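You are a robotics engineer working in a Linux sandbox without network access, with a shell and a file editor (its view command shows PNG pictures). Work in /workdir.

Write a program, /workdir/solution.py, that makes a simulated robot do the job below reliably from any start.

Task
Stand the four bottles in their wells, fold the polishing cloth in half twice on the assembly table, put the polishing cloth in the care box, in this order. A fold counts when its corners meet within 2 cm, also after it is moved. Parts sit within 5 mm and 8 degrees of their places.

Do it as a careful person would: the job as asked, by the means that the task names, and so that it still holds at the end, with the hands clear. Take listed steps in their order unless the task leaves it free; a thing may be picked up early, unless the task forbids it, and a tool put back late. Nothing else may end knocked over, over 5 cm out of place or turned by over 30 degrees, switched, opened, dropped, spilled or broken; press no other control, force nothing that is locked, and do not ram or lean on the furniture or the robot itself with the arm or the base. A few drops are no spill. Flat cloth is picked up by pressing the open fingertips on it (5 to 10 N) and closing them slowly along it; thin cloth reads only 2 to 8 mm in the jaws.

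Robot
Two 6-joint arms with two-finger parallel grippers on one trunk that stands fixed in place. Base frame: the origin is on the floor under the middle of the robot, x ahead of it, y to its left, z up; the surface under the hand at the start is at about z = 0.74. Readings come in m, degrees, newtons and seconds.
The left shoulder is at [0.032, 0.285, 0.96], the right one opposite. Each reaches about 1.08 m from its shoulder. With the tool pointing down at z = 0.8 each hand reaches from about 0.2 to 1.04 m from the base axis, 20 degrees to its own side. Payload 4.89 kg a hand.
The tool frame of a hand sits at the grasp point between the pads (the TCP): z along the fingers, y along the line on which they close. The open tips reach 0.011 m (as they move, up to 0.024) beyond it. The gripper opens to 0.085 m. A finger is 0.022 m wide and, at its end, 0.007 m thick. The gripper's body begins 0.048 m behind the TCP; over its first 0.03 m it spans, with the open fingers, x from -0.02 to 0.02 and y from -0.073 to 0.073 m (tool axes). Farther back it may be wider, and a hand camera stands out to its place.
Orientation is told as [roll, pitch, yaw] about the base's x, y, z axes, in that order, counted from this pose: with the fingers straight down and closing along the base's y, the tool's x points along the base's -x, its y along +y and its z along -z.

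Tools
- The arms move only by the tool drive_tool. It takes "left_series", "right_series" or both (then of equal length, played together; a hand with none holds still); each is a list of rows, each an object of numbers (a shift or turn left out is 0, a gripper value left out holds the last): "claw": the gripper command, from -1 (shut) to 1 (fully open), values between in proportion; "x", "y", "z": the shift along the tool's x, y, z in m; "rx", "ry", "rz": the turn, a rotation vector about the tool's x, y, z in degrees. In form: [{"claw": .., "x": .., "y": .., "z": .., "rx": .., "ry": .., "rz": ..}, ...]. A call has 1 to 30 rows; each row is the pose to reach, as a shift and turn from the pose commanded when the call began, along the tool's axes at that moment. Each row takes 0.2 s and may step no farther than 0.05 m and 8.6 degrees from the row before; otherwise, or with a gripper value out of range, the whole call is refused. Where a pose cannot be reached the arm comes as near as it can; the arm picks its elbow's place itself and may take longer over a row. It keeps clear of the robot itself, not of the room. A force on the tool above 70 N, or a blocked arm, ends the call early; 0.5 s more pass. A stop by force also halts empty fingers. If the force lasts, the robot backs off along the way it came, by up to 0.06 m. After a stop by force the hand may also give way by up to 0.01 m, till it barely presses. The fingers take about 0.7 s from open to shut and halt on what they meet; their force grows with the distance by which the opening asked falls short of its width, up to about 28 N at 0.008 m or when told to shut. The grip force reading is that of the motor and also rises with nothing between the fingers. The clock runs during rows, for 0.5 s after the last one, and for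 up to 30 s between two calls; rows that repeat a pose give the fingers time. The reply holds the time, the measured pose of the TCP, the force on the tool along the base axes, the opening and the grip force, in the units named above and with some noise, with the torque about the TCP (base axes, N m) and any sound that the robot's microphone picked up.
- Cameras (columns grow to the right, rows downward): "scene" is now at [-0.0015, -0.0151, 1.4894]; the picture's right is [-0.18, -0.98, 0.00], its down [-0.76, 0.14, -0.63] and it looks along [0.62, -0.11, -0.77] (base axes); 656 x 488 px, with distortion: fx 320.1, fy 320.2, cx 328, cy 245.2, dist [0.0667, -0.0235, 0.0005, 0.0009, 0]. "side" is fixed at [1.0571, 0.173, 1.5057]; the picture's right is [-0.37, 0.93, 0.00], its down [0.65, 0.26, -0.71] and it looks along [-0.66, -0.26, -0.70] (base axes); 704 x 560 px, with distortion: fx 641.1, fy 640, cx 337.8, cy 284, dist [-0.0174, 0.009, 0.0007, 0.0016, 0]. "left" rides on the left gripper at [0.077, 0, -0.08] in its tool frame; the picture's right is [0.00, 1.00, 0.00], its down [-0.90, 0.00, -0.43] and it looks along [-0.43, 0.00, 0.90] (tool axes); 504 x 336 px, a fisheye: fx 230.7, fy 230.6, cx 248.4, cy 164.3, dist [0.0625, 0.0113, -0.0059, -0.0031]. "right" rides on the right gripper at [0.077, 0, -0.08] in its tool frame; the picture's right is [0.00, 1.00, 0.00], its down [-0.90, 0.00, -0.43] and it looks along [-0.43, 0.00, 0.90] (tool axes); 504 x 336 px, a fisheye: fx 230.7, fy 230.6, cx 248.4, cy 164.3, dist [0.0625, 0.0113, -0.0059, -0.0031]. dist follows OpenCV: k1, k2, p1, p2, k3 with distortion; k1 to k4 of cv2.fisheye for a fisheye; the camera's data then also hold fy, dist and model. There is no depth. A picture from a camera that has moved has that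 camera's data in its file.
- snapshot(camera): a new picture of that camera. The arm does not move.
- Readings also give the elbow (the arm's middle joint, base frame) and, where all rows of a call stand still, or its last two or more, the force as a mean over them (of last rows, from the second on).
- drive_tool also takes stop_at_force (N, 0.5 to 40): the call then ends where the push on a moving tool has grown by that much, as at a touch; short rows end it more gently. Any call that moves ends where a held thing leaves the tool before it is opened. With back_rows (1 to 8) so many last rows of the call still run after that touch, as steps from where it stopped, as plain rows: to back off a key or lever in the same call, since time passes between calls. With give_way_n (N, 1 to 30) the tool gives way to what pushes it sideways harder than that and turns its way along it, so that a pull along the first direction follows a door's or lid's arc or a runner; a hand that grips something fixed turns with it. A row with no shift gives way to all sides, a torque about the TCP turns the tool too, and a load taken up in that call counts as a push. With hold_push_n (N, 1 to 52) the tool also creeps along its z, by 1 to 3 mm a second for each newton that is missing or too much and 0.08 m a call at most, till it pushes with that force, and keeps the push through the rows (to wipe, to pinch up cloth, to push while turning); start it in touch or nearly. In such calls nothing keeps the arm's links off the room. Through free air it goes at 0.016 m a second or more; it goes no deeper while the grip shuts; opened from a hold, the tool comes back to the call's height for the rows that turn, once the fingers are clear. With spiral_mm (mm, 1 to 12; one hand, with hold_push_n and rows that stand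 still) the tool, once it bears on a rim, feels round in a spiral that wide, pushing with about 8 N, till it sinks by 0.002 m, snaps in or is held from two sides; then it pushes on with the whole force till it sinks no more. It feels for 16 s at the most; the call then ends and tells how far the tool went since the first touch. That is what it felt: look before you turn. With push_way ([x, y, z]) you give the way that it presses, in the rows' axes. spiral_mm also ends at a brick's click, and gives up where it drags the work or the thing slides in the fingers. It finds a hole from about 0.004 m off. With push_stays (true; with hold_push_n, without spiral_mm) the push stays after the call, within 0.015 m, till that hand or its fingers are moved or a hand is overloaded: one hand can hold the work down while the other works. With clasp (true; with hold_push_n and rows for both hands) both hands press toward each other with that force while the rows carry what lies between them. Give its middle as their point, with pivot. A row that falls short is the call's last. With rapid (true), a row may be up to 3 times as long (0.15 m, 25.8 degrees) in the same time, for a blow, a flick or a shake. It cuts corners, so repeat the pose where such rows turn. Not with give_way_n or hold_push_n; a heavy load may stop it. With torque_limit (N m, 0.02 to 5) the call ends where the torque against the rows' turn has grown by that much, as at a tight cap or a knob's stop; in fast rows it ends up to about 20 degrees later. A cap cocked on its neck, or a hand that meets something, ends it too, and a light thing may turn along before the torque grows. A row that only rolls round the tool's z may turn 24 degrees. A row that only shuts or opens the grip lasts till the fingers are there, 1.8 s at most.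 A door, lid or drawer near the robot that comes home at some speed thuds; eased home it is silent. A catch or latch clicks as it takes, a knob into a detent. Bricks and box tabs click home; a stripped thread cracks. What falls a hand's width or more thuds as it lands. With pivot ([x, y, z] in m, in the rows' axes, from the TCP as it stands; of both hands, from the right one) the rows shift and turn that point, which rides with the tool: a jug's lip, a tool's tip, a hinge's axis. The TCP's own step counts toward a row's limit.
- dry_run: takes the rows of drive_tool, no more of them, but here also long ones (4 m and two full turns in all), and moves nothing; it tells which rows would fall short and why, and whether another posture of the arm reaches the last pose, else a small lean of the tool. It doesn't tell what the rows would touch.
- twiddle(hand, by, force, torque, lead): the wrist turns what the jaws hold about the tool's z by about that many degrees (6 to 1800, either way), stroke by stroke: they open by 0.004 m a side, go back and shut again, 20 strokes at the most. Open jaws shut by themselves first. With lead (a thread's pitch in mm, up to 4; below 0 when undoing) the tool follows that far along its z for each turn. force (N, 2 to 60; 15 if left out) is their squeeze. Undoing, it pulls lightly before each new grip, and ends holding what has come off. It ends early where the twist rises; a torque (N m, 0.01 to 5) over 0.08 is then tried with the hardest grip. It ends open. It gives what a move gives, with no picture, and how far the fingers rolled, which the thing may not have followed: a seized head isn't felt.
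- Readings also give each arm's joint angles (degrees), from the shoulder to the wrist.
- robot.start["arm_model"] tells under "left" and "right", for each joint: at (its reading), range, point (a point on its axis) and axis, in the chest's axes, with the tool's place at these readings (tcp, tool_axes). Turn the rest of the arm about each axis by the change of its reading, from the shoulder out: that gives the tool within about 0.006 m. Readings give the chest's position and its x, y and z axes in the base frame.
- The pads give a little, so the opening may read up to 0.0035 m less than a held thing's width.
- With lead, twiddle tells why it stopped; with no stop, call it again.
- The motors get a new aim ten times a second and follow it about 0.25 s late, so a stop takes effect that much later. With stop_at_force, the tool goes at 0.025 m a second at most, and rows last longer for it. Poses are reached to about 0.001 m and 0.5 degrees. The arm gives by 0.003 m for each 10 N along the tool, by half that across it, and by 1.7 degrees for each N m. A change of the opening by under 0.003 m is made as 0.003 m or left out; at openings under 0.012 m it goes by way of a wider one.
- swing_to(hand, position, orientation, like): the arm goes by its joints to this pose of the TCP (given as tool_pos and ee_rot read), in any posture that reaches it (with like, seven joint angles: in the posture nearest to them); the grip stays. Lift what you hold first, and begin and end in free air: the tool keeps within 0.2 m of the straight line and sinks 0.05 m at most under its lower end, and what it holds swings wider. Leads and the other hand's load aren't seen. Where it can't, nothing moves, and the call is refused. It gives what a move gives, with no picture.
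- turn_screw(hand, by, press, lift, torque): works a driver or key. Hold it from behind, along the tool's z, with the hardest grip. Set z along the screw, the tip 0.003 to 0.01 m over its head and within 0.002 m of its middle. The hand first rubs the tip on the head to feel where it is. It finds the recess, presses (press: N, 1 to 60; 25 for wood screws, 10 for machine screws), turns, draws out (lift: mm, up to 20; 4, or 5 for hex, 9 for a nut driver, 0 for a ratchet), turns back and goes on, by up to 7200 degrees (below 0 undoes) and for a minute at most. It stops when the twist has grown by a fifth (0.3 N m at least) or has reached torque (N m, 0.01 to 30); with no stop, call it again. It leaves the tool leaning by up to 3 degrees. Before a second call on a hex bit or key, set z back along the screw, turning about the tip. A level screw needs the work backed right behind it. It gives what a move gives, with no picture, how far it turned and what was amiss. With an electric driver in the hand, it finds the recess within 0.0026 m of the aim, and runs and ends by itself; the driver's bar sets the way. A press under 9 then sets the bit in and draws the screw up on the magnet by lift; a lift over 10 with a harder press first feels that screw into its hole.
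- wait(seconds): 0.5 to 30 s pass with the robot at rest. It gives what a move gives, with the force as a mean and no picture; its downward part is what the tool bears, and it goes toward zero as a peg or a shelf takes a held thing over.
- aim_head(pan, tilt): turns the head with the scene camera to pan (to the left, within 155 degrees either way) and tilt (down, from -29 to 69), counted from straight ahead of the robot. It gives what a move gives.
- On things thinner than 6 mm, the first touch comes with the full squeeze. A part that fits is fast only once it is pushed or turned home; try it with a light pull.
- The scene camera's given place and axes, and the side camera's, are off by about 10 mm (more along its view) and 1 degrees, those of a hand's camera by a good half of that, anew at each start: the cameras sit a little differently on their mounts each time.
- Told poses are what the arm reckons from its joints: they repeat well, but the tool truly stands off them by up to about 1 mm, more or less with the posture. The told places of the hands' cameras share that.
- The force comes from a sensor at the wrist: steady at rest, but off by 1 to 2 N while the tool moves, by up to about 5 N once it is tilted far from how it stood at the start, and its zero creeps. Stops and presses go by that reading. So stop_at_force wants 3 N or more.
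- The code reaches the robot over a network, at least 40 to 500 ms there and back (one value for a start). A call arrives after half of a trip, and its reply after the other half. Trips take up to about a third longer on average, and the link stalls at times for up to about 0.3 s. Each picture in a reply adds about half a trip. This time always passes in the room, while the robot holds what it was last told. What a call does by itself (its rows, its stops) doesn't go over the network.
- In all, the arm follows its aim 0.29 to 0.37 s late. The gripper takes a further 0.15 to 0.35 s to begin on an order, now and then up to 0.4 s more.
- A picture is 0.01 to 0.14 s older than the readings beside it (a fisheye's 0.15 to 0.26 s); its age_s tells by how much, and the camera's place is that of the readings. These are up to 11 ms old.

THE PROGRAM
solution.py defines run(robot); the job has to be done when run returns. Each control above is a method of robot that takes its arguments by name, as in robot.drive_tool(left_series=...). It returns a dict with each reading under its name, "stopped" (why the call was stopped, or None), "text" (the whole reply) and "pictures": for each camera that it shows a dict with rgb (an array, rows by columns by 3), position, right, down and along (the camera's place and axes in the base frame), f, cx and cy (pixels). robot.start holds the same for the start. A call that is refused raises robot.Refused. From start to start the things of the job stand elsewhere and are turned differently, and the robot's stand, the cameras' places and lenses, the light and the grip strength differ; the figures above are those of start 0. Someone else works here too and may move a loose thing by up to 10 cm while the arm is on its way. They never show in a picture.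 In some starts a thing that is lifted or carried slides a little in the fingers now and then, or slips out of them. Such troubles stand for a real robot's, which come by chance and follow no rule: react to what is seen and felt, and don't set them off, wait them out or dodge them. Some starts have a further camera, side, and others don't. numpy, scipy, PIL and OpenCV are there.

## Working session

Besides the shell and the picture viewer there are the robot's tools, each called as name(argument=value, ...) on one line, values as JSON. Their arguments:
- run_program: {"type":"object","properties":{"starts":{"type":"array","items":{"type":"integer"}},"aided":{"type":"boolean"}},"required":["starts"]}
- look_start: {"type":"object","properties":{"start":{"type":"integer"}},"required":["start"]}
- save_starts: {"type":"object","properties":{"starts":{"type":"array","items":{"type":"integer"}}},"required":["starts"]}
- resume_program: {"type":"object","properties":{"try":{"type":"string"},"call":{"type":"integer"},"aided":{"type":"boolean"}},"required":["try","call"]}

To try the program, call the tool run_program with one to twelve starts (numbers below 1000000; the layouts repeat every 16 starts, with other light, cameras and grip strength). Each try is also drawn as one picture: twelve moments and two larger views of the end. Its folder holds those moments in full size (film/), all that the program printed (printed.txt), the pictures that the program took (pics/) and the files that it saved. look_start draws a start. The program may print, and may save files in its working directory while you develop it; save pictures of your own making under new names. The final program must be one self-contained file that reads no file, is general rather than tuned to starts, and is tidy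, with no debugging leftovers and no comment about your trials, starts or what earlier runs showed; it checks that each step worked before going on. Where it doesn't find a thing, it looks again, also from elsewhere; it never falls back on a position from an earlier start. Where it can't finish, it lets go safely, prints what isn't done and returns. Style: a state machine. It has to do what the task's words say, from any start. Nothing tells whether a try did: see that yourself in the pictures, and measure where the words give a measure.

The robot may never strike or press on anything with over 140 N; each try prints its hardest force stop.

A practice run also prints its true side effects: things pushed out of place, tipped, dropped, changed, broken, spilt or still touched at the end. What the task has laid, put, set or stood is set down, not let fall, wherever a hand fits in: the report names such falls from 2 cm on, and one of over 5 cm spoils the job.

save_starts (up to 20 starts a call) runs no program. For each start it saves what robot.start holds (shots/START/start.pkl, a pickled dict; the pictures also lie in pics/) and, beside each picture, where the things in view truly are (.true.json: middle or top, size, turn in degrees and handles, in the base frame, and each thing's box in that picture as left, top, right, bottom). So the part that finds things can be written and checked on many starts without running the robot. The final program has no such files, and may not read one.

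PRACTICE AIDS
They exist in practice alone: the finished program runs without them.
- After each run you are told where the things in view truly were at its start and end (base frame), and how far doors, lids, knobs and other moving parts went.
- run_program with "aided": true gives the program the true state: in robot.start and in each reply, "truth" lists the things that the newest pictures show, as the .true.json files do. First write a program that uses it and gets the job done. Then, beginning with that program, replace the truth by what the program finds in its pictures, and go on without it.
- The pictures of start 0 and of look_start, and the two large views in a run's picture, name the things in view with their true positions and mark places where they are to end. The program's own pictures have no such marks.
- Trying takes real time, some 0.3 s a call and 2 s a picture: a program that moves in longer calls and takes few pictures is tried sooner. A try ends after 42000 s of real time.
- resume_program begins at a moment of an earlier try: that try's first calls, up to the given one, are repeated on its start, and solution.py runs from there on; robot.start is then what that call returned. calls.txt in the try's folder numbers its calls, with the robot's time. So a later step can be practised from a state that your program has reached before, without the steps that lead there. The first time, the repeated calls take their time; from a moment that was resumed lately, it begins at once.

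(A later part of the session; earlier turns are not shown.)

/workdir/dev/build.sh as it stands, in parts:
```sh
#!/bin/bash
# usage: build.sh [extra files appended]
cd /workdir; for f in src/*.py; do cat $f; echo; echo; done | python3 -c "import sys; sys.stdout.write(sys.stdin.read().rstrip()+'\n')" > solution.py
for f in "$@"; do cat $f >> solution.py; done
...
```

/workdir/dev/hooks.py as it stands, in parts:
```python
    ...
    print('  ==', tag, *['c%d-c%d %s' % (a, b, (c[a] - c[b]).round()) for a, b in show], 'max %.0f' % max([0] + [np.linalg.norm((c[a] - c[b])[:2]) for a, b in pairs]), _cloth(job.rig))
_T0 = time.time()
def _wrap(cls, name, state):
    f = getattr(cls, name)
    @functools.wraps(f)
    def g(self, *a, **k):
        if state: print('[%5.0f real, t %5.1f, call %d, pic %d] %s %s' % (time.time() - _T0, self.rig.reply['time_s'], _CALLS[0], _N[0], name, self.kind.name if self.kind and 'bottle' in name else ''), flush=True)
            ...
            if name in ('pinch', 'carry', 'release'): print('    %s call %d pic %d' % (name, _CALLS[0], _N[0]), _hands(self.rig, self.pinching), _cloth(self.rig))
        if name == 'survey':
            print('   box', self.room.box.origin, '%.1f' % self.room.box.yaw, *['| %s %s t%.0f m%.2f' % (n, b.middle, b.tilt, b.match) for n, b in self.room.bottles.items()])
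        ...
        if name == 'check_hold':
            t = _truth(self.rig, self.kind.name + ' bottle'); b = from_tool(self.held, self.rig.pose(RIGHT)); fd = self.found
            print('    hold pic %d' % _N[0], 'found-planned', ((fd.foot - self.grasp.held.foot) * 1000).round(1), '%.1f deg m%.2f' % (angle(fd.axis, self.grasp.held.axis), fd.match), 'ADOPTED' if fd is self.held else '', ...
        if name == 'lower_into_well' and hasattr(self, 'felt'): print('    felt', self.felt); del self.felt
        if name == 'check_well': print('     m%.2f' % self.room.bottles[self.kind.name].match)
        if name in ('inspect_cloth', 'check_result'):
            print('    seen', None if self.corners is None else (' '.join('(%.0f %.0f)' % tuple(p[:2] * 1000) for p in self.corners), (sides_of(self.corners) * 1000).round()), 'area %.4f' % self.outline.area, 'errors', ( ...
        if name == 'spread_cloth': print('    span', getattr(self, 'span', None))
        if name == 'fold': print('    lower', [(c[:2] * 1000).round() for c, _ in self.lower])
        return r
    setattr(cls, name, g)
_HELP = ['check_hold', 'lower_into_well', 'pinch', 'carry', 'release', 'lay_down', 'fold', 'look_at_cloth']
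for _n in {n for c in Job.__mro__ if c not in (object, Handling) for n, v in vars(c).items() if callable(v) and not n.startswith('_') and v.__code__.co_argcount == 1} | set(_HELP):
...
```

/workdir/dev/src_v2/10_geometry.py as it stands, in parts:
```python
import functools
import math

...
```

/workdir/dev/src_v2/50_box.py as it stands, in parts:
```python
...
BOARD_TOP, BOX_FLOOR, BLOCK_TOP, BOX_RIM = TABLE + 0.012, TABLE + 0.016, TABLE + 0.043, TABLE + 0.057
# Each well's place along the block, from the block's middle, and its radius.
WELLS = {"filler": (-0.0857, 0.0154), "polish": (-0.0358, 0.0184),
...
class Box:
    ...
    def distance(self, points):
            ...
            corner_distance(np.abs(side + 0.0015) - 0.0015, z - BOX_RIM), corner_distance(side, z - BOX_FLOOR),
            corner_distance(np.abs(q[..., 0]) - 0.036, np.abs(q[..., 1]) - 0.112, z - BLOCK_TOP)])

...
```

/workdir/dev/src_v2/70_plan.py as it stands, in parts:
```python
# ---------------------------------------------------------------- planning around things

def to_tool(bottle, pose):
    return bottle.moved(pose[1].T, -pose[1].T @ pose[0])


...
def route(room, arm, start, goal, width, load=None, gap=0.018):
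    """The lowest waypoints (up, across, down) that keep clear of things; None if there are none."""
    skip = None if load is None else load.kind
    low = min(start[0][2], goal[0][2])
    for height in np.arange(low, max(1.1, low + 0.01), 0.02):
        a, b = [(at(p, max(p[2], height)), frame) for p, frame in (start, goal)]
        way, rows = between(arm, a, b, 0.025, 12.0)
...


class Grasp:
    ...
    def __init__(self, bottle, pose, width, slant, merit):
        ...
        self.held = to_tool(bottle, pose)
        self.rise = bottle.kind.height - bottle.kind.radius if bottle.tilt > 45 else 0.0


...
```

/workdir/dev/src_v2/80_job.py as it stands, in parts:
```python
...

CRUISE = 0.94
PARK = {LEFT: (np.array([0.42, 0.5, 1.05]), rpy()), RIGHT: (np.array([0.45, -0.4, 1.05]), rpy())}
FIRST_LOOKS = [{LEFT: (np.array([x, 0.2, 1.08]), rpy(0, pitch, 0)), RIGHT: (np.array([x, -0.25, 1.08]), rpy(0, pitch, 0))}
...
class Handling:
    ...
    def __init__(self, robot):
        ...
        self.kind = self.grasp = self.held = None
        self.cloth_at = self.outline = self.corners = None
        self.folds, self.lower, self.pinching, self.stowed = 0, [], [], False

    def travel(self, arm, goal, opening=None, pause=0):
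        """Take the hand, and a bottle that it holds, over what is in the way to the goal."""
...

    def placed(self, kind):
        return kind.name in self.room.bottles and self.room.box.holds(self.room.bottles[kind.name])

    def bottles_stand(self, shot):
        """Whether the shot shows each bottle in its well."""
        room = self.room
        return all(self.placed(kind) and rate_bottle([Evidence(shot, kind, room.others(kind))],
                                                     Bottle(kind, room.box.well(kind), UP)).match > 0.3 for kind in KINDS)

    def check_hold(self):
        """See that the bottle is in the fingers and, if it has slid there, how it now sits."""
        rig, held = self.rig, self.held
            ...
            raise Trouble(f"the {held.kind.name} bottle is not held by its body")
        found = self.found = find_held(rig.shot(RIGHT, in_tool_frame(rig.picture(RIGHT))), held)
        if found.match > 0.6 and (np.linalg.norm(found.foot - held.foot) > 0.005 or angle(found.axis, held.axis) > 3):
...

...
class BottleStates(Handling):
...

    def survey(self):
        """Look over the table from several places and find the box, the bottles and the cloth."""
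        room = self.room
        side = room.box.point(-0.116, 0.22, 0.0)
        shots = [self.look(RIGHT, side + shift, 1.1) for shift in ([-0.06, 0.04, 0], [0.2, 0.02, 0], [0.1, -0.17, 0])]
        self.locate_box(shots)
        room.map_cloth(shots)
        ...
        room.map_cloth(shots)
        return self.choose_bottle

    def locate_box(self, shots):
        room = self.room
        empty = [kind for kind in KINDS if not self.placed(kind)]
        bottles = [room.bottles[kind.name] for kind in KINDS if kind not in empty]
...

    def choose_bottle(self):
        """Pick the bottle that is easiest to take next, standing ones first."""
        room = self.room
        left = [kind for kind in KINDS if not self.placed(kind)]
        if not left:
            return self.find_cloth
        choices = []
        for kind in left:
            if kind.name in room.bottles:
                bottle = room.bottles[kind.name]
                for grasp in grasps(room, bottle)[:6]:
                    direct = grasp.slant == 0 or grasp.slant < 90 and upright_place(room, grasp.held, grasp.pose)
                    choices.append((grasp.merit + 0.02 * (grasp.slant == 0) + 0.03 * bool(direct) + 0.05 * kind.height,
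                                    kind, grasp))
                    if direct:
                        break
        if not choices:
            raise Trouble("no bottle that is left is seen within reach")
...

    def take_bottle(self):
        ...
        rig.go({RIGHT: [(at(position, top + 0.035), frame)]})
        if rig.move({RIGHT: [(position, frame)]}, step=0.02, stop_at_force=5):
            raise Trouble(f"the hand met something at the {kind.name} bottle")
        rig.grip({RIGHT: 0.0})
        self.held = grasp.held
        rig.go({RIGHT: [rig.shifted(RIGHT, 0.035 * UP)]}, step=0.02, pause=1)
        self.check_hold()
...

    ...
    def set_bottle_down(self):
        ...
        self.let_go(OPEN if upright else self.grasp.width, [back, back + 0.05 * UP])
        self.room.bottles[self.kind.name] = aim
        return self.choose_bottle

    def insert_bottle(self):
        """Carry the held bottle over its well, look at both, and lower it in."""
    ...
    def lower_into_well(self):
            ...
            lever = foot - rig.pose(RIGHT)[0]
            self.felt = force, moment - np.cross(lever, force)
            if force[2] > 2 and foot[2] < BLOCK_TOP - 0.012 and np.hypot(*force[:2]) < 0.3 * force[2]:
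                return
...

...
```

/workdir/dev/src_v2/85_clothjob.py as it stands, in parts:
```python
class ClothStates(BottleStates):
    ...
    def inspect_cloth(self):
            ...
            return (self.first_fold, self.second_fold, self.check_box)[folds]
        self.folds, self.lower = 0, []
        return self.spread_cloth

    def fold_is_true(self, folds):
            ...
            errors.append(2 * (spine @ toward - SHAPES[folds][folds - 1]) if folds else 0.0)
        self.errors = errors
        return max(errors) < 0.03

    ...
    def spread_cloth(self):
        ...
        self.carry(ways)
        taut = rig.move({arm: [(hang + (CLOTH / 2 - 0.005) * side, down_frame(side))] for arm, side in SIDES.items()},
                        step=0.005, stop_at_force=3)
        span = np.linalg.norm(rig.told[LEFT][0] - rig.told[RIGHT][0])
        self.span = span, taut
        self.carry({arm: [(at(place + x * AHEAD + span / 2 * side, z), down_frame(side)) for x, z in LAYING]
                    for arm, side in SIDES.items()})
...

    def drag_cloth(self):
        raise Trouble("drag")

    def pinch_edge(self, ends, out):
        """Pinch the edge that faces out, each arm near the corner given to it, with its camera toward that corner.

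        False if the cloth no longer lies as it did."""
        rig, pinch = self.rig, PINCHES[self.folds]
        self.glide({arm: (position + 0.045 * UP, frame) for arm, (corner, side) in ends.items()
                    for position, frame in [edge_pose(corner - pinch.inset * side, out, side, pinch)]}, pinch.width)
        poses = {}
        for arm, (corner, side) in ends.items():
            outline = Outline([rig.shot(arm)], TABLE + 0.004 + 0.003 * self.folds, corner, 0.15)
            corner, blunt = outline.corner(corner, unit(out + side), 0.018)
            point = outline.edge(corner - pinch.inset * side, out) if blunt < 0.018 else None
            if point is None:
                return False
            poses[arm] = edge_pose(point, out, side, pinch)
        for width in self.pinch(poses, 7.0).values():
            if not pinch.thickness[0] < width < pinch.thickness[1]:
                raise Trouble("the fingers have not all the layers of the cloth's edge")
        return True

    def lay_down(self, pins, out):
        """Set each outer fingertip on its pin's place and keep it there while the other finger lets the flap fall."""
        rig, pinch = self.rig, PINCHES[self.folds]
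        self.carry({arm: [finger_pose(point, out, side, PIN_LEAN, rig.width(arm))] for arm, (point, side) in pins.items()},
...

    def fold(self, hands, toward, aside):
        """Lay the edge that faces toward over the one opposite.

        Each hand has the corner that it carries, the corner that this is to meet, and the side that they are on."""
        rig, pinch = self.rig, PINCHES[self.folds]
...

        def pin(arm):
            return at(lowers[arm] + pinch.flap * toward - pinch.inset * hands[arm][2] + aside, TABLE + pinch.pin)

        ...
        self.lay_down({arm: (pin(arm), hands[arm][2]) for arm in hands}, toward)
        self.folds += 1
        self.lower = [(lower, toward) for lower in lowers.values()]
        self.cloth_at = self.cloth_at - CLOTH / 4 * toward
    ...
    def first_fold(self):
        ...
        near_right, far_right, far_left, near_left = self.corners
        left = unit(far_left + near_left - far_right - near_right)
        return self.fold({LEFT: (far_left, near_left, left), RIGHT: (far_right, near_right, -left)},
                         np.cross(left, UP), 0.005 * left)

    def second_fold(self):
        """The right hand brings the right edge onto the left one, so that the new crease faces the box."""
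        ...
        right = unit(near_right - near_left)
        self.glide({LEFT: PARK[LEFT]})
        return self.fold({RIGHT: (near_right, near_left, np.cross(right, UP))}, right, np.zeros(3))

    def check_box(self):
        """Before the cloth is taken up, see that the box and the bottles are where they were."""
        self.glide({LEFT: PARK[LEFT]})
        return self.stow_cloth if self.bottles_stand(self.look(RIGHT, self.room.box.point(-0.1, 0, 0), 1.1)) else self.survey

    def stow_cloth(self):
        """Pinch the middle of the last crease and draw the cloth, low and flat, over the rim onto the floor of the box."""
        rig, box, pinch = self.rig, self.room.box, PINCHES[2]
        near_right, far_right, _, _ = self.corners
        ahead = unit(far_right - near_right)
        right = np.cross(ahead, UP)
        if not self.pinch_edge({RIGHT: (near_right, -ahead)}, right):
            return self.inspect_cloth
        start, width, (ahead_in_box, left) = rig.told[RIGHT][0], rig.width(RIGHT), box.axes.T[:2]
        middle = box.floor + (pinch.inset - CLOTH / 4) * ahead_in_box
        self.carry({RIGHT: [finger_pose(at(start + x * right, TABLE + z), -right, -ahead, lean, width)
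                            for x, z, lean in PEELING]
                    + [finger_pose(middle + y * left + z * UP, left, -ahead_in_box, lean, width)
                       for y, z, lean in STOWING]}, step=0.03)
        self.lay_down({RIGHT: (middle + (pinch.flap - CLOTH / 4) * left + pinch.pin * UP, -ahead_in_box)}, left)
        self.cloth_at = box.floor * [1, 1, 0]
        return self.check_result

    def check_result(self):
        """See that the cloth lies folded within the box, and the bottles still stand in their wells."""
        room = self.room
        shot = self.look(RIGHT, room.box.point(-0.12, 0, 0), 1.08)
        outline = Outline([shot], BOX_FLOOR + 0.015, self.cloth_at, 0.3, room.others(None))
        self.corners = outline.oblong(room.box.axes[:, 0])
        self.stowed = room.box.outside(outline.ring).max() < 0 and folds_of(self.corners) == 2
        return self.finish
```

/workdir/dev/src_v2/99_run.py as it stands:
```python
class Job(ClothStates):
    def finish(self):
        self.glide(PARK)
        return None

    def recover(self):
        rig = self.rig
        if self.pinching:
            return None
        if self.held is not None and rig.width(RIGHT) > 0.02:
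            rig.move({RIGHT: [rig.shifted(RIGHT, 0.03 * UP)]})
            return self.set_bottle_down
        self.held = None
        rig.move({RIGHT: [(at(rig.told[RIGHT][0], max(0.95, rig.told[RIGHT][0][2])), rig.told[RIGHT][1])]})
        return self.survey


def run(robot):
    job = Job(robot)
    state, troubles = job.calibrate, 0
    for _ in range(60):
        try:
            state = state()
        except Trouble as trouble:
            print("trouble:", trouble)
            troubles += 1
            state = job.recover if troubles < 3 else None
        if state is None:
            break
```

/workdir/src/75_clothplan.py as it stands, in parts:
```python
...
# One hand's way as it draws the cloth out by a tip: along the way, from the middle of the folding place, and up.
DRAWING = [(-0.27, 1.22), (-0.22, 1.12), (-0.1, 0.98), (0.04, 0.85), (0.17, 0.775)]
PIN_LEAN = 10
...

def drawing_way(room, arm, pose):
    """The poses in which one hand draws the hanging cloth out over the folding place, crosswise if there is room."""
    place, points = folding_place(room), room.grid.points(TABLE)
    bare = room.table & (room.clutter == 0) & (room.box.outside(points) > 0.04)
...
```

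```bash
cd /workdir; python3 - <<'EOF'
def sub(path, old, new, count=1):
    s = open(path).read()
    assert s.count(old) >= 1, (path, old)
    open(path, 'w').write(s.replace(old, new, count))

p = 'src/10_geometry.py'
sub(p, 'import functools\n', 'import collections\nimport functools\n')

# ---- cloth plan
p = 'src/75_clothplan.py'
s = open(p).read()
s = s[:s.index('\n\ndef drawing_way')] + '''

def hanging_pose(arm, position, roll):
    """A pose for a hand from which the cloth hangs; the higher it is, the more its fingers point outward."""
    outward = unit((position - arm.base) * [1, 1, 0])
    return position, arm.rolled(position, unit(max(0.0, position[2] - 0.85) / 0.37 * outward - UP), roll)


def drawing_way(room, arm, roll):
    """The poses in which one hand draws the hanging cloth out near the folding place; None if there is no room."""
    place, points = folding_place(room), room.grid.points(TABLE)
    bare = room.table & (room.clutter == 0) & (room.box.outside(points) > 0)
    bare = ndimage.distance_transform_edt(bare) * room.grid.cell
    options = [(np.linalg.norm(shift) + 0.15 * abs(heading(way)[0]), place + shift, heading(way))
               for shift in Grid((0, 0), 0.18, 0.03).points(0.0).reshape(-1, 3) for way in range(-180, 180, 30)]
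    for _, middle, way in sorted(options, key=lambda option: option[0]):
        spots = np.array([at(middle + along * way, z) for along, z in DRAWING])
        if room.at(bare, spots).min() > 0.09:
            poses = [hanging_pose(arm, spot, roll) for spot in spots]
            if all(arm.reaches(*pose, spare=0.03) for pose in poses):
                return poses
    return None
'''
open(p, 'w').write(s)
sub(p, '(0.04, 0.85), (0.17, 0.775)]', '(0.06, 0.84), (0.21, 0.775)]')

# ---- routes of empty hands
p = 'src/70_plan.py'
sub(p, '''    """The lowest waypoints (up, across, down) that keep clear of things; None if there are none."""
    skip = None if load is None else load.kind
    low = min(start[0][2], goal[0][2])
    for height in np.arange(low, max(1.1, low + 0.01), 0.02):
''', '''    """Waypoints (up, across, down) that keep clear of things; None if there are none.

    A bottle is carried as low as can be. An empty hand crosses above any bottle, wherever that may be put."""
    skip = None if load is None else load.kind
    low = min(start[0][2], goal[0][2])
    heights = np.arange(low, max(1.1, low + 0.01), 0.02)
    for height in heights if load is not None else sorted(heights, key=lambda z: (z < CRUISE - 0.02, abs(z - CRUISE))):
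''')
sub(p, '''# ---------------------------------------------------------------- planning around things
''', '''# ---------------------------------------------------------------- planning around things

CRUISE = 0.94

''')
sub(p, '''        self.rise = bottle.kind.height - bottle.kind.radius if bottle.tilt > 45 else 0.0
''', '')

# ---- bottle states
p = 'src/80_job.py'
sub(p, 'CRUISE = 0.94\n', '')
sub(p, '''        self.cloth_at = self.outline = self.corners = None
        self.folds, self.lower, self.pinching, self.stowed = 0, [], [], False
''', '''        self.cloth_at = self.outline = self.corners = None
        self.folds, self.lower, self.pinching, self.stowed = 0, [], [], False
        self.overview, self.tries = [], collections.Counter()
''')
sub(p, '''    def bottles_stand(self, shot):
        """Whether the shot shows each bottle in its well."""
        room = self.room
        return all(self.placed(kind) and rate_bottle([Evidence(shot, kind, room.others(kind))],
                                                     Bottle(kind, room.box.well(kind), UP)).match > 0.3 for kind in KINDS)
''', '''    def bottles_stand(self, shot):
        """Whether each bottle stands in its well, by the shot or, where that leaves a doubt, by a wider look."""
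        room = self.room
        if not all(rate_bottle([Evidence(shot, kind, room.others(kind))], Bottle(kind, room.box.well(kind), UP)).match > 0.3
                   for kind in KINDS):
            self.look_over_table()
        return all(map(self.placed, KINDS))
''')
s = open(p).read()
a, b = s.index('    def survey(self):'), s.index('    def choose_bottle(self):')
part = s[a:b]
s = s[:a] + '''    def survey(self):
        """Find out where everything is."""
        self.look_over_table()
        return self.choose_bottle

''' + s[b:]
part = part.replace('def survey(self)', 'def look_over_table(self)').replace('        return self.choose_bottle\n', '')
part = part.replace('''    def locate_box(self, shots):
''', '''    def locate_box(self, shots):
        """Fit the box by its empty wells or, if they are not where they were, search for it anew."""
''')
s = s.replace('    def placed(self, kind):', part + '    def placed(self, kind):')
open(p, 'w').write(s)
sub(p, 'found = self.found = find_held', 'found = find_held')
sub(p, '''            self.felt = force, moment - np.cross(lever, force)
''', '')
sub(p, '''        """Pick the bottle that is easiest to take next, standing ones first."""''',
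 '''        """Pick the bottle that is easiest to take next, standing ones first; after a miss, pick another way."""''')
sub(p, '''                bottle = room.bottles[kind.name]
                for grasp in grasps(room, bottle)[:6]:
                    direct = grasp.slant == 0 or grasp.slant < 90 and upright_place(room, grasp.held, grasp.pose)
                    choices.append((grasp.merit + 0.02 * (grasp.slant == 0) + 0.03 * bool(direct) + 0.05 * kind.height,
                                    kind, grasp))
                    if direct:
                        break
''', '''                ways, misses = grasps(room, room.bottles[kind.name]), max(0, self.tries[kind] - 1)
                for grasp in ways[2 * misses % max(len(ways), 1):][:6]:
                    direct = grasp.slant == 0 or grasp.slant < 90 and upright_place(room, grasp.held, grasp.pose)
                    merit = grasp.merit + 0.02 * (grasp.slant == 0) + 0.03 * bool(direct) + 0.05 * kind.height
                    choices.append((merit - 0.02 * misses, kind, grasp))
                    if direct:
                        break
''')
sub(p, '''        bottle = room.bottles[kind.name]
        top = bottle.place''', '''        self.tries[kind] += 1
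        bottle = room.bottles[kind.name]
        top = bottle.place''')
sub(p, '''        rig.grip({RIGHT: 0.0})
        self.held = grasp.held
''', '''        rig.grip({RIGHT: 0.0})
        self.held, grasp.pose = grasp.held, (position, frame)
''')
sub(p, '''        self.room.bottles[self.kind.name] = aim
        return self.choose_bottle
''', '''        self.room.bottles[self.kind.name] = aim
        self.tries[self.kind] -= upright
        return self.choose_bottle
''')

# ---- cloth states
p = 'src/85_clothjob.py'
sub(p, '''        self.folds, self.lower = 0, []
        return self.spread_cloth
''', '''        return self.start_over(layered=bool(folds or self.folds))

    def start_over(self, layered):
        """The state that opens the cloth out again. Where corners lie on each other, one hand must part them first."""
        self.folds, self.lower = 0, []
        self.tries["spread"] += 1
        return self.drag_cloth if layered or self.tries["spread"] > 2 else self.spread_cloth
''')
sub(p, '''        self.errors = errors
''', '')
sub(p, '''        taut = rig.move(''', '''        rig.move(''')
sub(p, '''        self.span = span, taut
''', '')
sub(p, '''        rig.move({arm: [(hang + (CLOTH / 2 - 0.005) * side, down_frame(side))] for arm, side in SIDES.items()},
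                        step=0.005, stop_at_force=3)''', '''        rig.move({arm: [(hang + (CLOTH / 2 - 0.005) * side, down_frame(side))] for arm, side in SIDES.items()},
                 step=0.005, stop_at_force=3)''')
sub(p, '''    def drag_cloth(self):
        raise Trouble("drag")
''', '''    def drag_cloth(self):
        """Lift the cloth by one tip, so that it falls open, and draw it out over the folding place."""
        rig, room, middle = self.rig, self.room, self.outline.middle
        options = []
        for tip in sorted(self.outline.tips(), key=lambda tip: -tip.sharpness - 4 * np.linalg.norm(tip.point - middle)):
            for arm in SIDES:
                pose = tip_pose(room, arm, tip, tip.out)
                way = pose and drawing_way(room, arm, arm.roll(*pose))
                if way:
                    options.append((arm, tip, way))
                    break
        if not options:
            raise Trouble("no tip of the cloth is within reach")
        arm, tip, way = options[self.tries["drag"] // 2 % len(options)]
        self.tries["drag"] += 1
        self.glide({other: PARK[other] for other in SIDES if other is not arm})
        if not self.pinch_tips({arm: tip}, {arm: tip.out}):
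            return self.inspect_cloth
        position, roll = rig.told[arm][0], arm.roll(*rig.told[arm])
        self.carry({arm: [within_reach(arm, *hanging_pose(arm, at(position, z), roll)) for z in (0.85, 1.0, way[0][0][2])]
                    + way[:1]}, pause=4)
        self.carry({arm: way[1:]})
        self.release(0.04, rise=0.004)
        self.cloth_at, self.tries["spread"] = (way[0][0] + way[-1][0]) * [0.5, 0.5, 0], 0
        return self.inspect_cloth
''')
sub(p, '''        rig, pinch = self.rig, PINCHES[self.folds]
        if not self.pinch_edge({arm: (upper, side)''', '''        rig, pinch = self.rig, PINCHES[self.folds]
        if not all(arm.reaches(*edge_pose(upper - pinch.inset * side, toward, side, pinch), spare=0.002)
                   for arm, (upper, _, side) in hands.items()):
            return self.start_over(layered=self.folds > 0)
        if not self.pinch_edge({arm: (upper, side)''')
sub(p, '''        self.folds += 1
''', '''        self.folds, self.tries["spread"] = self.folds + 1, 0
''')
sub(p, '''    def fold(self, hands, toward, aside):
        """Lay the edge that faces toward over the one opposite.

        Each hand has the corner that it carries, the corner that this is to meet, and the side that they are on."""''',
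'''    def fold(self, hands, toward, aside):
        """Lay the edge that faces toward over the one opposite; aside is each hand's allowance on its aim.

        Each hand has the corner that it carries, the corner that this is to meet, and the side that they are on."""''')
sub(p, 'hands[arm][2] + aside, TABLE', 'hands[arm][2] + aside[arm], TABLE')
sub(p, '''        left = unit(far_left + near_left - far_right - near_right)
        return self.fold({LEFT: (far_left, near_left, left), RIGHT: (far_right, near_right, -left)},
                         np.cross(left, UP), 0.005 * left)
''', '''        left = unit(far_left + near_left - far_right - near_right)
        ahead = np.cross(left, UP)
        return self.fold({LEFT: (far_left, near_left, left), RIGHT: (far_right, near_right, -left)},
                         ahead, {LEFT: 0.008 * left, RIGHT: 0.008 * left - 0.005 * ahead})
''')
sub(p, '''        self.glide({LEFT: PARK[LEFT]})
        return self.fold({RIGHT: (near_right, near_left, np.cross(right, UP))}, right, np.zeros(3))
''', '''        near = np.cross(right, UP)
        self.glide({LEFT: PARK[LEFT]})
        return self.fold({RIGHT: (near_right, near_left, near)}, right, {RIGHT: -0.002 * near})
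''')
s = open(p).read()
s = s[:s.index('    def check_box(self):')] + '''    def check_box(self):
        """Before the cloth is taken up, see that the box and the bottles are where they were."""
        self.glide({LEFT: PARK[LEFT]})
        return self.stow_cloth if self.bottles_stand(self.look_into_box()) else self.choose_bottle

    def look_into_box(self):
        return self.look(RIGHT, self.room.box.point(-0.12, 0, 0), 1.08)

    def stow_cloth(self):
        """Pinch the middle of the last crease and draw the cloth, low and flat, over the rim onto the floor of the box."""
        rig, box, pinch = self.rig, self.room.box, PINCHES[2]
        near_right, far_right, _, _ = self.corners
        ahead = unit(far_right - near_right)
        right = np.cross(ahead, UP)
        if not self.pinch_edge({RIGHT: (near_right, -ahead)}, right):
            return self.inspect_cloth
        start, width, (ahead_in_box, left) = rig.told[RIGHT][0], rig.width(RIGHT), box.axes.T[:2]
        middle = box.floor + (pinch.inset - CLOTH / 4 + 0.008) * ahead_in_box
        self.carry({RIGHT: [finger_pose(at(start + x * right, TABLE + z), -right, -ahead, lean, width)
                            for x, z, lean in PEELING]
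                    + [finger_pose(middle + y * left + z * UP, left, -ahead_in_box, lean, width)
                       for y, z, lean in STOWING]}, step=0.03)
        self.lay_down({RIGHT: (middle + (pinch.flap - CLOTH / 4) * left + pinch.pin * UP, -ahead_in_box)}, left)
        self.cloth_at = box.floor * [1, 1, 0]
        return self.square_cloth

    def lies_in_box(self, shot):
        """Whether the shot shows the cloth within the box, at the size that two folds give it."""
        room = self.room
        self.outline = Outline([shot], BOX_FLOOR + 0.012, self.cloth_at, 0.3, room.others(None))
        size = np.array(cv2.minAreaRect(self.outline.ring[:, :2].astype(np.float32))[1])
        return (room.box.outside(self.outline.ring).max() < 0.003 and np.abs(size - CLOTH / 2).max() < 0.025
                and self.outline.area > 0.85 * size.prod())

    def square_cloth(self):
        """Rest the shut fingers lightly on the loose corners and slide them against the box's wall, to even them."""
        rig, box = self.rig, self.room.box
        if not self.lies_in_box(self.look_into_box()):
            return self.inspect_cloth
        ring = box.local(self.outline.ring)
        left = ring[ring[:, 0] < ring[:, 0].min() + 0.05, 1].max()
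        near = ring[ring[:, 1] > left - 0.05, 0].min()
        frames = [turn(box.axes[:, 1], lean) @ down_frame(-box.axes[:, 0]) for lean in (0, -10, -20)]

        def pose(y, z):
            poses = [(box.point(near + 0.04, y - 0.035, BOX_FLOOR + z) - tip_reach(0.0) * frame[:, 2], frame)
                     for frame in frames]
            return next((pose for pose in poses if RIGHT.reaches(*pose)), poses[-1])

        self.glide({RIGHT: pose(left, 0.05)}, 0.0)
        rig.go({RIGHT: [pose(left, 0.015), pose(BOX_HALF_WIDTH + 0.009, 0.015)]}, step=0.008, pause=1)
        rig.go({RIGHT: [pose(BOX_HALF_WIDTH + 0.009, 0.1)]})
        return self.check_result

    def check_result(self):
        """See that the cloth lies folded within the box, and the bottles still stand in their wells."""
        shot = self.look_into_box()
        self.stowed = self.lies_in_box(shot)
        if not self.bottles_stand(shot):
            return self.choose_bottle
        return self.finish if self.stowed else self.inspect_cloth
'''
open(p, 'w').write(s)
sub('src/50_box.py', '''# Each well's place''', '''BOX_HALF_WIDTH = 0.112
# Each well's place''')
s = open('src/50_box.py').read().replace("np.abs(q[..., 1]) - 0.112", "np.abs(q[..., 1]) - BOX_HALF_WIDTH")
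open('src/50_box.py', 'w').write(s)
sub('src/80_job.py', '''        if not left:
            return self.find_cloth
''', '''        if not left:
            return self.check_result if self.stowed else self.find_cloth
''')
open('src/99_run.py', 'w').write('''class Job(ClothStates):
    """The whole state machine. Each state does one step and gives the next state."""

    def recover(self):
        """Free the hands after a step went wrong, and look at things again."""
        self.free_hands()
        if self.room.box is None:
            return self.calibrate
        return self.find_cloth if all(map(self.placed, KINDS)) and not self.stowed else self.survey

    def free_hands(self):
        """Set down what is held, and take both hands up."""
        rig = self.rig
        rig.rest()
        if self.held is not None and rig.width(RIGHT) > 0.015:
            self.put_bottle_back()
        self.held = None
        if self.pinching:
            self.put_cloth_down()
        for arm in SIDES:
            position, frame = rig.told[arm]
            if position[2] < CRUISE:
                rig.move({arm: [(position + 0.06 * UP, frame), within_reach(arm, at(position, CRUISE + 0.06), frame)]})

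    def put_bottle_back(self):
        """Return the held bottle to where it was taken or, if there is no way there, set it down where it is."""
        rig, (position, frame) = self.rig, self.grasp.pose
        try:
            rig.go({RIGHT: [rig.shifted(RIGHT, 0.04 * UP)]})
            self.travel(RIGHT, (position + 0.04 * UP, frame))
        except Trouble:
            position, frame = at(rig.told[RIGHT][0], TABLE + 0.025), rig.told[RIGHT][1]
        if rig.width(RIGHT) > 0.015:
            rig.move({RIGHT: [(position - 0.004 * UP, frame)]}, step=0.005, stop_at_force=4)
            rig.grip({RIGHT: self.grasp.width})

    def put_cloth_down(self):
        """Lower the hands that still hold the cloth onto what lies beneath them, and open them."""
        rig, room = self.rig, self.room
        ways = {}
        for arm in self.pinching:
            position, frame = rig.told[arm]
            if rig.width(arm) > 0.0012 and position[2] > TABLE + 0.05:
                if room.box.outside(position) < 0.08 or not room.at(ndimage.minimum_filter(room.table, 33), position):
                    position = at(folding_place(room) + 0.09 * SIDES[arm], max(position[2], CRUISE))
                    rig.move({arm: [(at(rig.told[arm][0], position[2]), frame), (position, frame)]})
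                ways[arm] = [(at(position, TABLE + 0.05), frame)]
        if ways:
            rig.move(ways, step=0.02)
        rig.grip({arm: 0.04 for arm in self.pinching}, lift=0.004)
        self.pinching = []

    def finish(self):
        """Leave the hands empty and clear of the table, and tell what is not done."""
        self.free_hands()
        self.rig.move({arm: [(at(self.rig.told[arm][0], 1.05), self.rig.told[arm][1]), pose] for arm, pose in PARK.items()})
        undone = [f"the {kind.name} bottle is not in its well" for kind in KINDS if not self.placed(kind)]
        if not self.stowed:
            undone += ["the cloth is not folded twice"] * (self.folds < 2) + ["the cloth is not in the care box"]
        print("Not done: " + "; ".join(undone) if undone else "Done.")


def run(robot):
    job = Job(robot)
    state, steps, troubles = job.calibrate, 0, 0
    while state != job.finish and steps < MOST_STEPS and troubles < MOST_TROUBLES:
        steps += 1
        try:
            state = state()
        except (Trouble, robot.Refused, ValueError, cv2.error) as trouble:
            print(f"{state.__name__}: {trouble}")
            state, troubles = job.recover, troubles + 1
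    job.finish()
''')
sub('src/80_job.py', 'PARK = {', 'MOST_STEPS, MOST_TROUBLES = 110, 10\nPARK = {')

# ---- hooks
p = 'dev/hooks.py'
sub(p, "fd = self.found\n", "fd = _FOUND[0]\n")
sub(p, "_T0 = time.time()\n", '''_T0 = time.time()
_FOUND = [None]; _fh = find_held
def find_held(v, g):
    _FOUND[0] = _fh(v, g); return _FOUND[0]
''')
sub(p, "        if name == 'lower_into_well' and hasattr(self, 'felt'): print('    felt', self.felt); del self.felt\n", '')
sub(p, "if name in ('inspect_cloth', 'check_result'):", "if name == 'lies_in_box': print('    rect', (np.array(cv2.minAreaRect(self.outline.ring[:, :2].astype(np.float32))[1]) * 1000).round(), 'area %.4f outside %.4f' % (self.outline.area, self.room.box.outside(self.outline.ring).max()), r); _rel(self, 'box')\n        if name == 'inspect_cloth':")
sub(p, "'errors', (np.array(getattr(self, 'errors', [])) * 1000).round(), 'stowed', self.stowed, ", "")
sub(p, "        if name == 'spread_cloth': print('    span', getattr(self, 'span', None))\n", '')
sub(p, "if name == 'survey':", "if name == 'look_over_table':")
sub(p, "'fold', 'look_at_cloth']", "'fold', 'look_at_cloth', 'look_over_table', 'lies_in_box', 'look_into_box']")
EOF
dev/build.sh dev/hooks.py; python3 -m pyflakes solution.py 2>/dev/null | head
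```

```text
2218 solution.py
```

```bash
cd /workdir; echo "MOST_TROUBLES = 3" >> dev/hooks.py; dev/build.sh dev/hooks.py
```

```text
2219 solution.py
```

run_program(starts=[33], aided=true)

```text
start 33: the program ran to its end; ended at 322 s after 177 calls; force stops 0; side effects: none; picture: runs/051_start33/film.png
truly, at the start (base frame, m): sealer bottle middle [0.524, -0.165, 0.761], turned 179.0 degrees; cleaner bottle middle [0.713, -0.323, 0.814], turned 178.0 degrees; polish bottle middle [0.617, -0.257, 0.799], turned -32.0 degrees; filler bottle middle [0.737, -0.208, 0.754], turned 178.0 degrees; polishing cloth middle [0.565, -0.058, 0.765], its own corners [[0.62, 0.021, 0.744], [0.581, -0.077, 0.742], [0.466, 0.012, 0.744], [0.667, -0.101, 0.751]], 21% lying open; assembly table top [0.81, -0.29, 0.74], turned -90.0 degrees; care box top [0.584, -0.485, 0.756], turned -90.0 degrees; care box middle [0.62, -0.485, 0.774], turned -90.0 degrees; care kit board middle [0.62, -0.43, 0.746], turned -90.0 degrees
truly, at the end (base frame, m): sealer bottle middle [0.736, -0.405, 0.81], turned -163.0 degrees; cleaner bottle middle [0.736, -0.463, 0.818], turned -162.0 degrees; polish bottle middle [0.736, -0.522, 0.803], turned -32.0 degrees; filler bottle middle [0.736, -0.571, 0.797], turned 64.0 degrees; polishing cloth middle [0.577, -0.462, 0.769], its own corners [[0.504, -0.38, 0.783], [0.501, -0.39, 0.759], [0.509, -0.382, 0.765], [0.513, -0.376, 0.771]], 27% lying open; assembly table top [0.81, -0.29, 0.74], turned -90.0 degrees; care box top [0.584, -0.485, 0.756], turned -90.0 degrees; care kit board middle [0.62, -0.43, 0.746], turned -90.0 degrees; care box middle [0.62, -0.485, 0.774], turned -90.0 degrees
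9.3)w49.1 
      play {} r(585 -204 24)F(-1.4 0.0 6.4)w48.8 
      play {} r(586 -204 28)F(0.5 -0.7 10.5)w7.4 
    pinch call 147 pic 46 r(586 -204 28)F(0.5 -0.7 10.5)w7.4 CLOTH (546 -235 20) (519 71 3) (528 83 8) (532 -216 41) open 0.49 top 0.781
    carry call 148 pic 46 r(588 -76 141)F(-0.1 0.1 -0.6)w6.6 CLOTH (543 -104 128) (519 71 3) (527 83 8) (527 -60 155) open 0.32 top 0.895
    carry call 150 pic 47 r(590 21 68)F(0.5 -0.7 0.0)w6.6 CLOTH (544 -5 51) (519 71 3) (528 83 8) (528 36 81) open 0.27 top 0.821
    carry call 151 pic 47 r(590 31 43)F(-0.1 -0.5 4.5)w6.6 CLOTH (535 19 24) (519 71 3) (528 83 8) (534 58 57) open 0.27 top 0.798
  ==  c0-c1 [13. 12. 22.] c3-c1 [13. 22. 11.] c2-c1 [ 8. 12.  5.] max 26 CLOTH (534 90 25) (521 78 3) (529 90 8) (534 100 14) open 0.28 top 0.785
    lower [array([528.,  86.])]
[ 1892 real, t 273.6, call 153, pic 47] inspect_cloth 
    seen ('(514 -58) (678 -68) (684 87) (531 97)', array([164., 156., 154., 156.])) area 0.0256 CLOTH (534 90 25) (521 78 3) (529 90 8) (534 100 14) open 0.28 top 0.785
[ 1909 real, t 277.8, call 156, pic 49] check_box 
[ 1941 real, t 285.9, call 159, pic 50] stow_cloth 
      play {} r(597 -57 39)F(0.4 -0.6 0.4)w53.8 
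      play {} r(598 -56 26)F(-0.7 -0.9 6.8)w54.2 
      play {} r(598 -55 31)F(1.0 2.3 13.2)w16.8 
    pinch call 164 pic 51 r(598 -55 31)F(1.0 2.3 13.2)w16.8 CLOTH (535 75 27) (522 65 3) (530 77 8) (535 86 14) open 0.26 top 0.785
    carry call 165 pic 51 r(588 -517 83)F(-0.3 0.5 -0.3)w9.0 CLOTH (503 -415 41) (501 -425 19) (509 -416 25) (510 -402 31) open 0.22 top 0.835
    carry call 166 pic 51 r(588 -524 64)F(0.3 0.0 1.0)w9.0 CLOTH (503 -415 40) (501 -425 19) (509 -416 25) (510 -403 31) open 0.23 top 0.817
  ==  c0-c1 [ 1. 10. 21.] c3-c1 [ 9. 23. 12.] c2-c1 [8. 9. 6.] max 25 CLOTH (502 -415 40) (501 -425 19) (509 -416 25) (510 -402 31) open 0.27 top 0.797
[ 2207 real, t 307.0, call 168, pic 51] square_cloth 
    rect [163. 171.] area 0.0258 outside -0.0279 True
  == box c0-c1 [ 1. 10. 21.] c3-c1 [ 9. 23. 12.] c2-c1 [8. 9. 6.] max 25 CLOTH (502 -415 40) (501 -425 19) (509 -416 25) (510 -402 31) open 0.27 top 0.797
[ 2273 real, t 316.1, call 173, pic 52] check_result 
    rect [166. 165.] area 0.0261 outside -0.0009 True
  == box c0-c1 [ 3. 10. 24.] c3-c1 [12. 14. 12.] c2-c1 [8. 8. 6.] max 18 CLOTH (504 -380 43) (501 -390 19) (509 -382 25) (513 -376 31) open 0.27 top 0.796
[ 2284 real, t 318.4, call 175, pic 53] finish 
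[ 2284 real, t 318.4, call 175, pic 53] free_hands 
Done.
```

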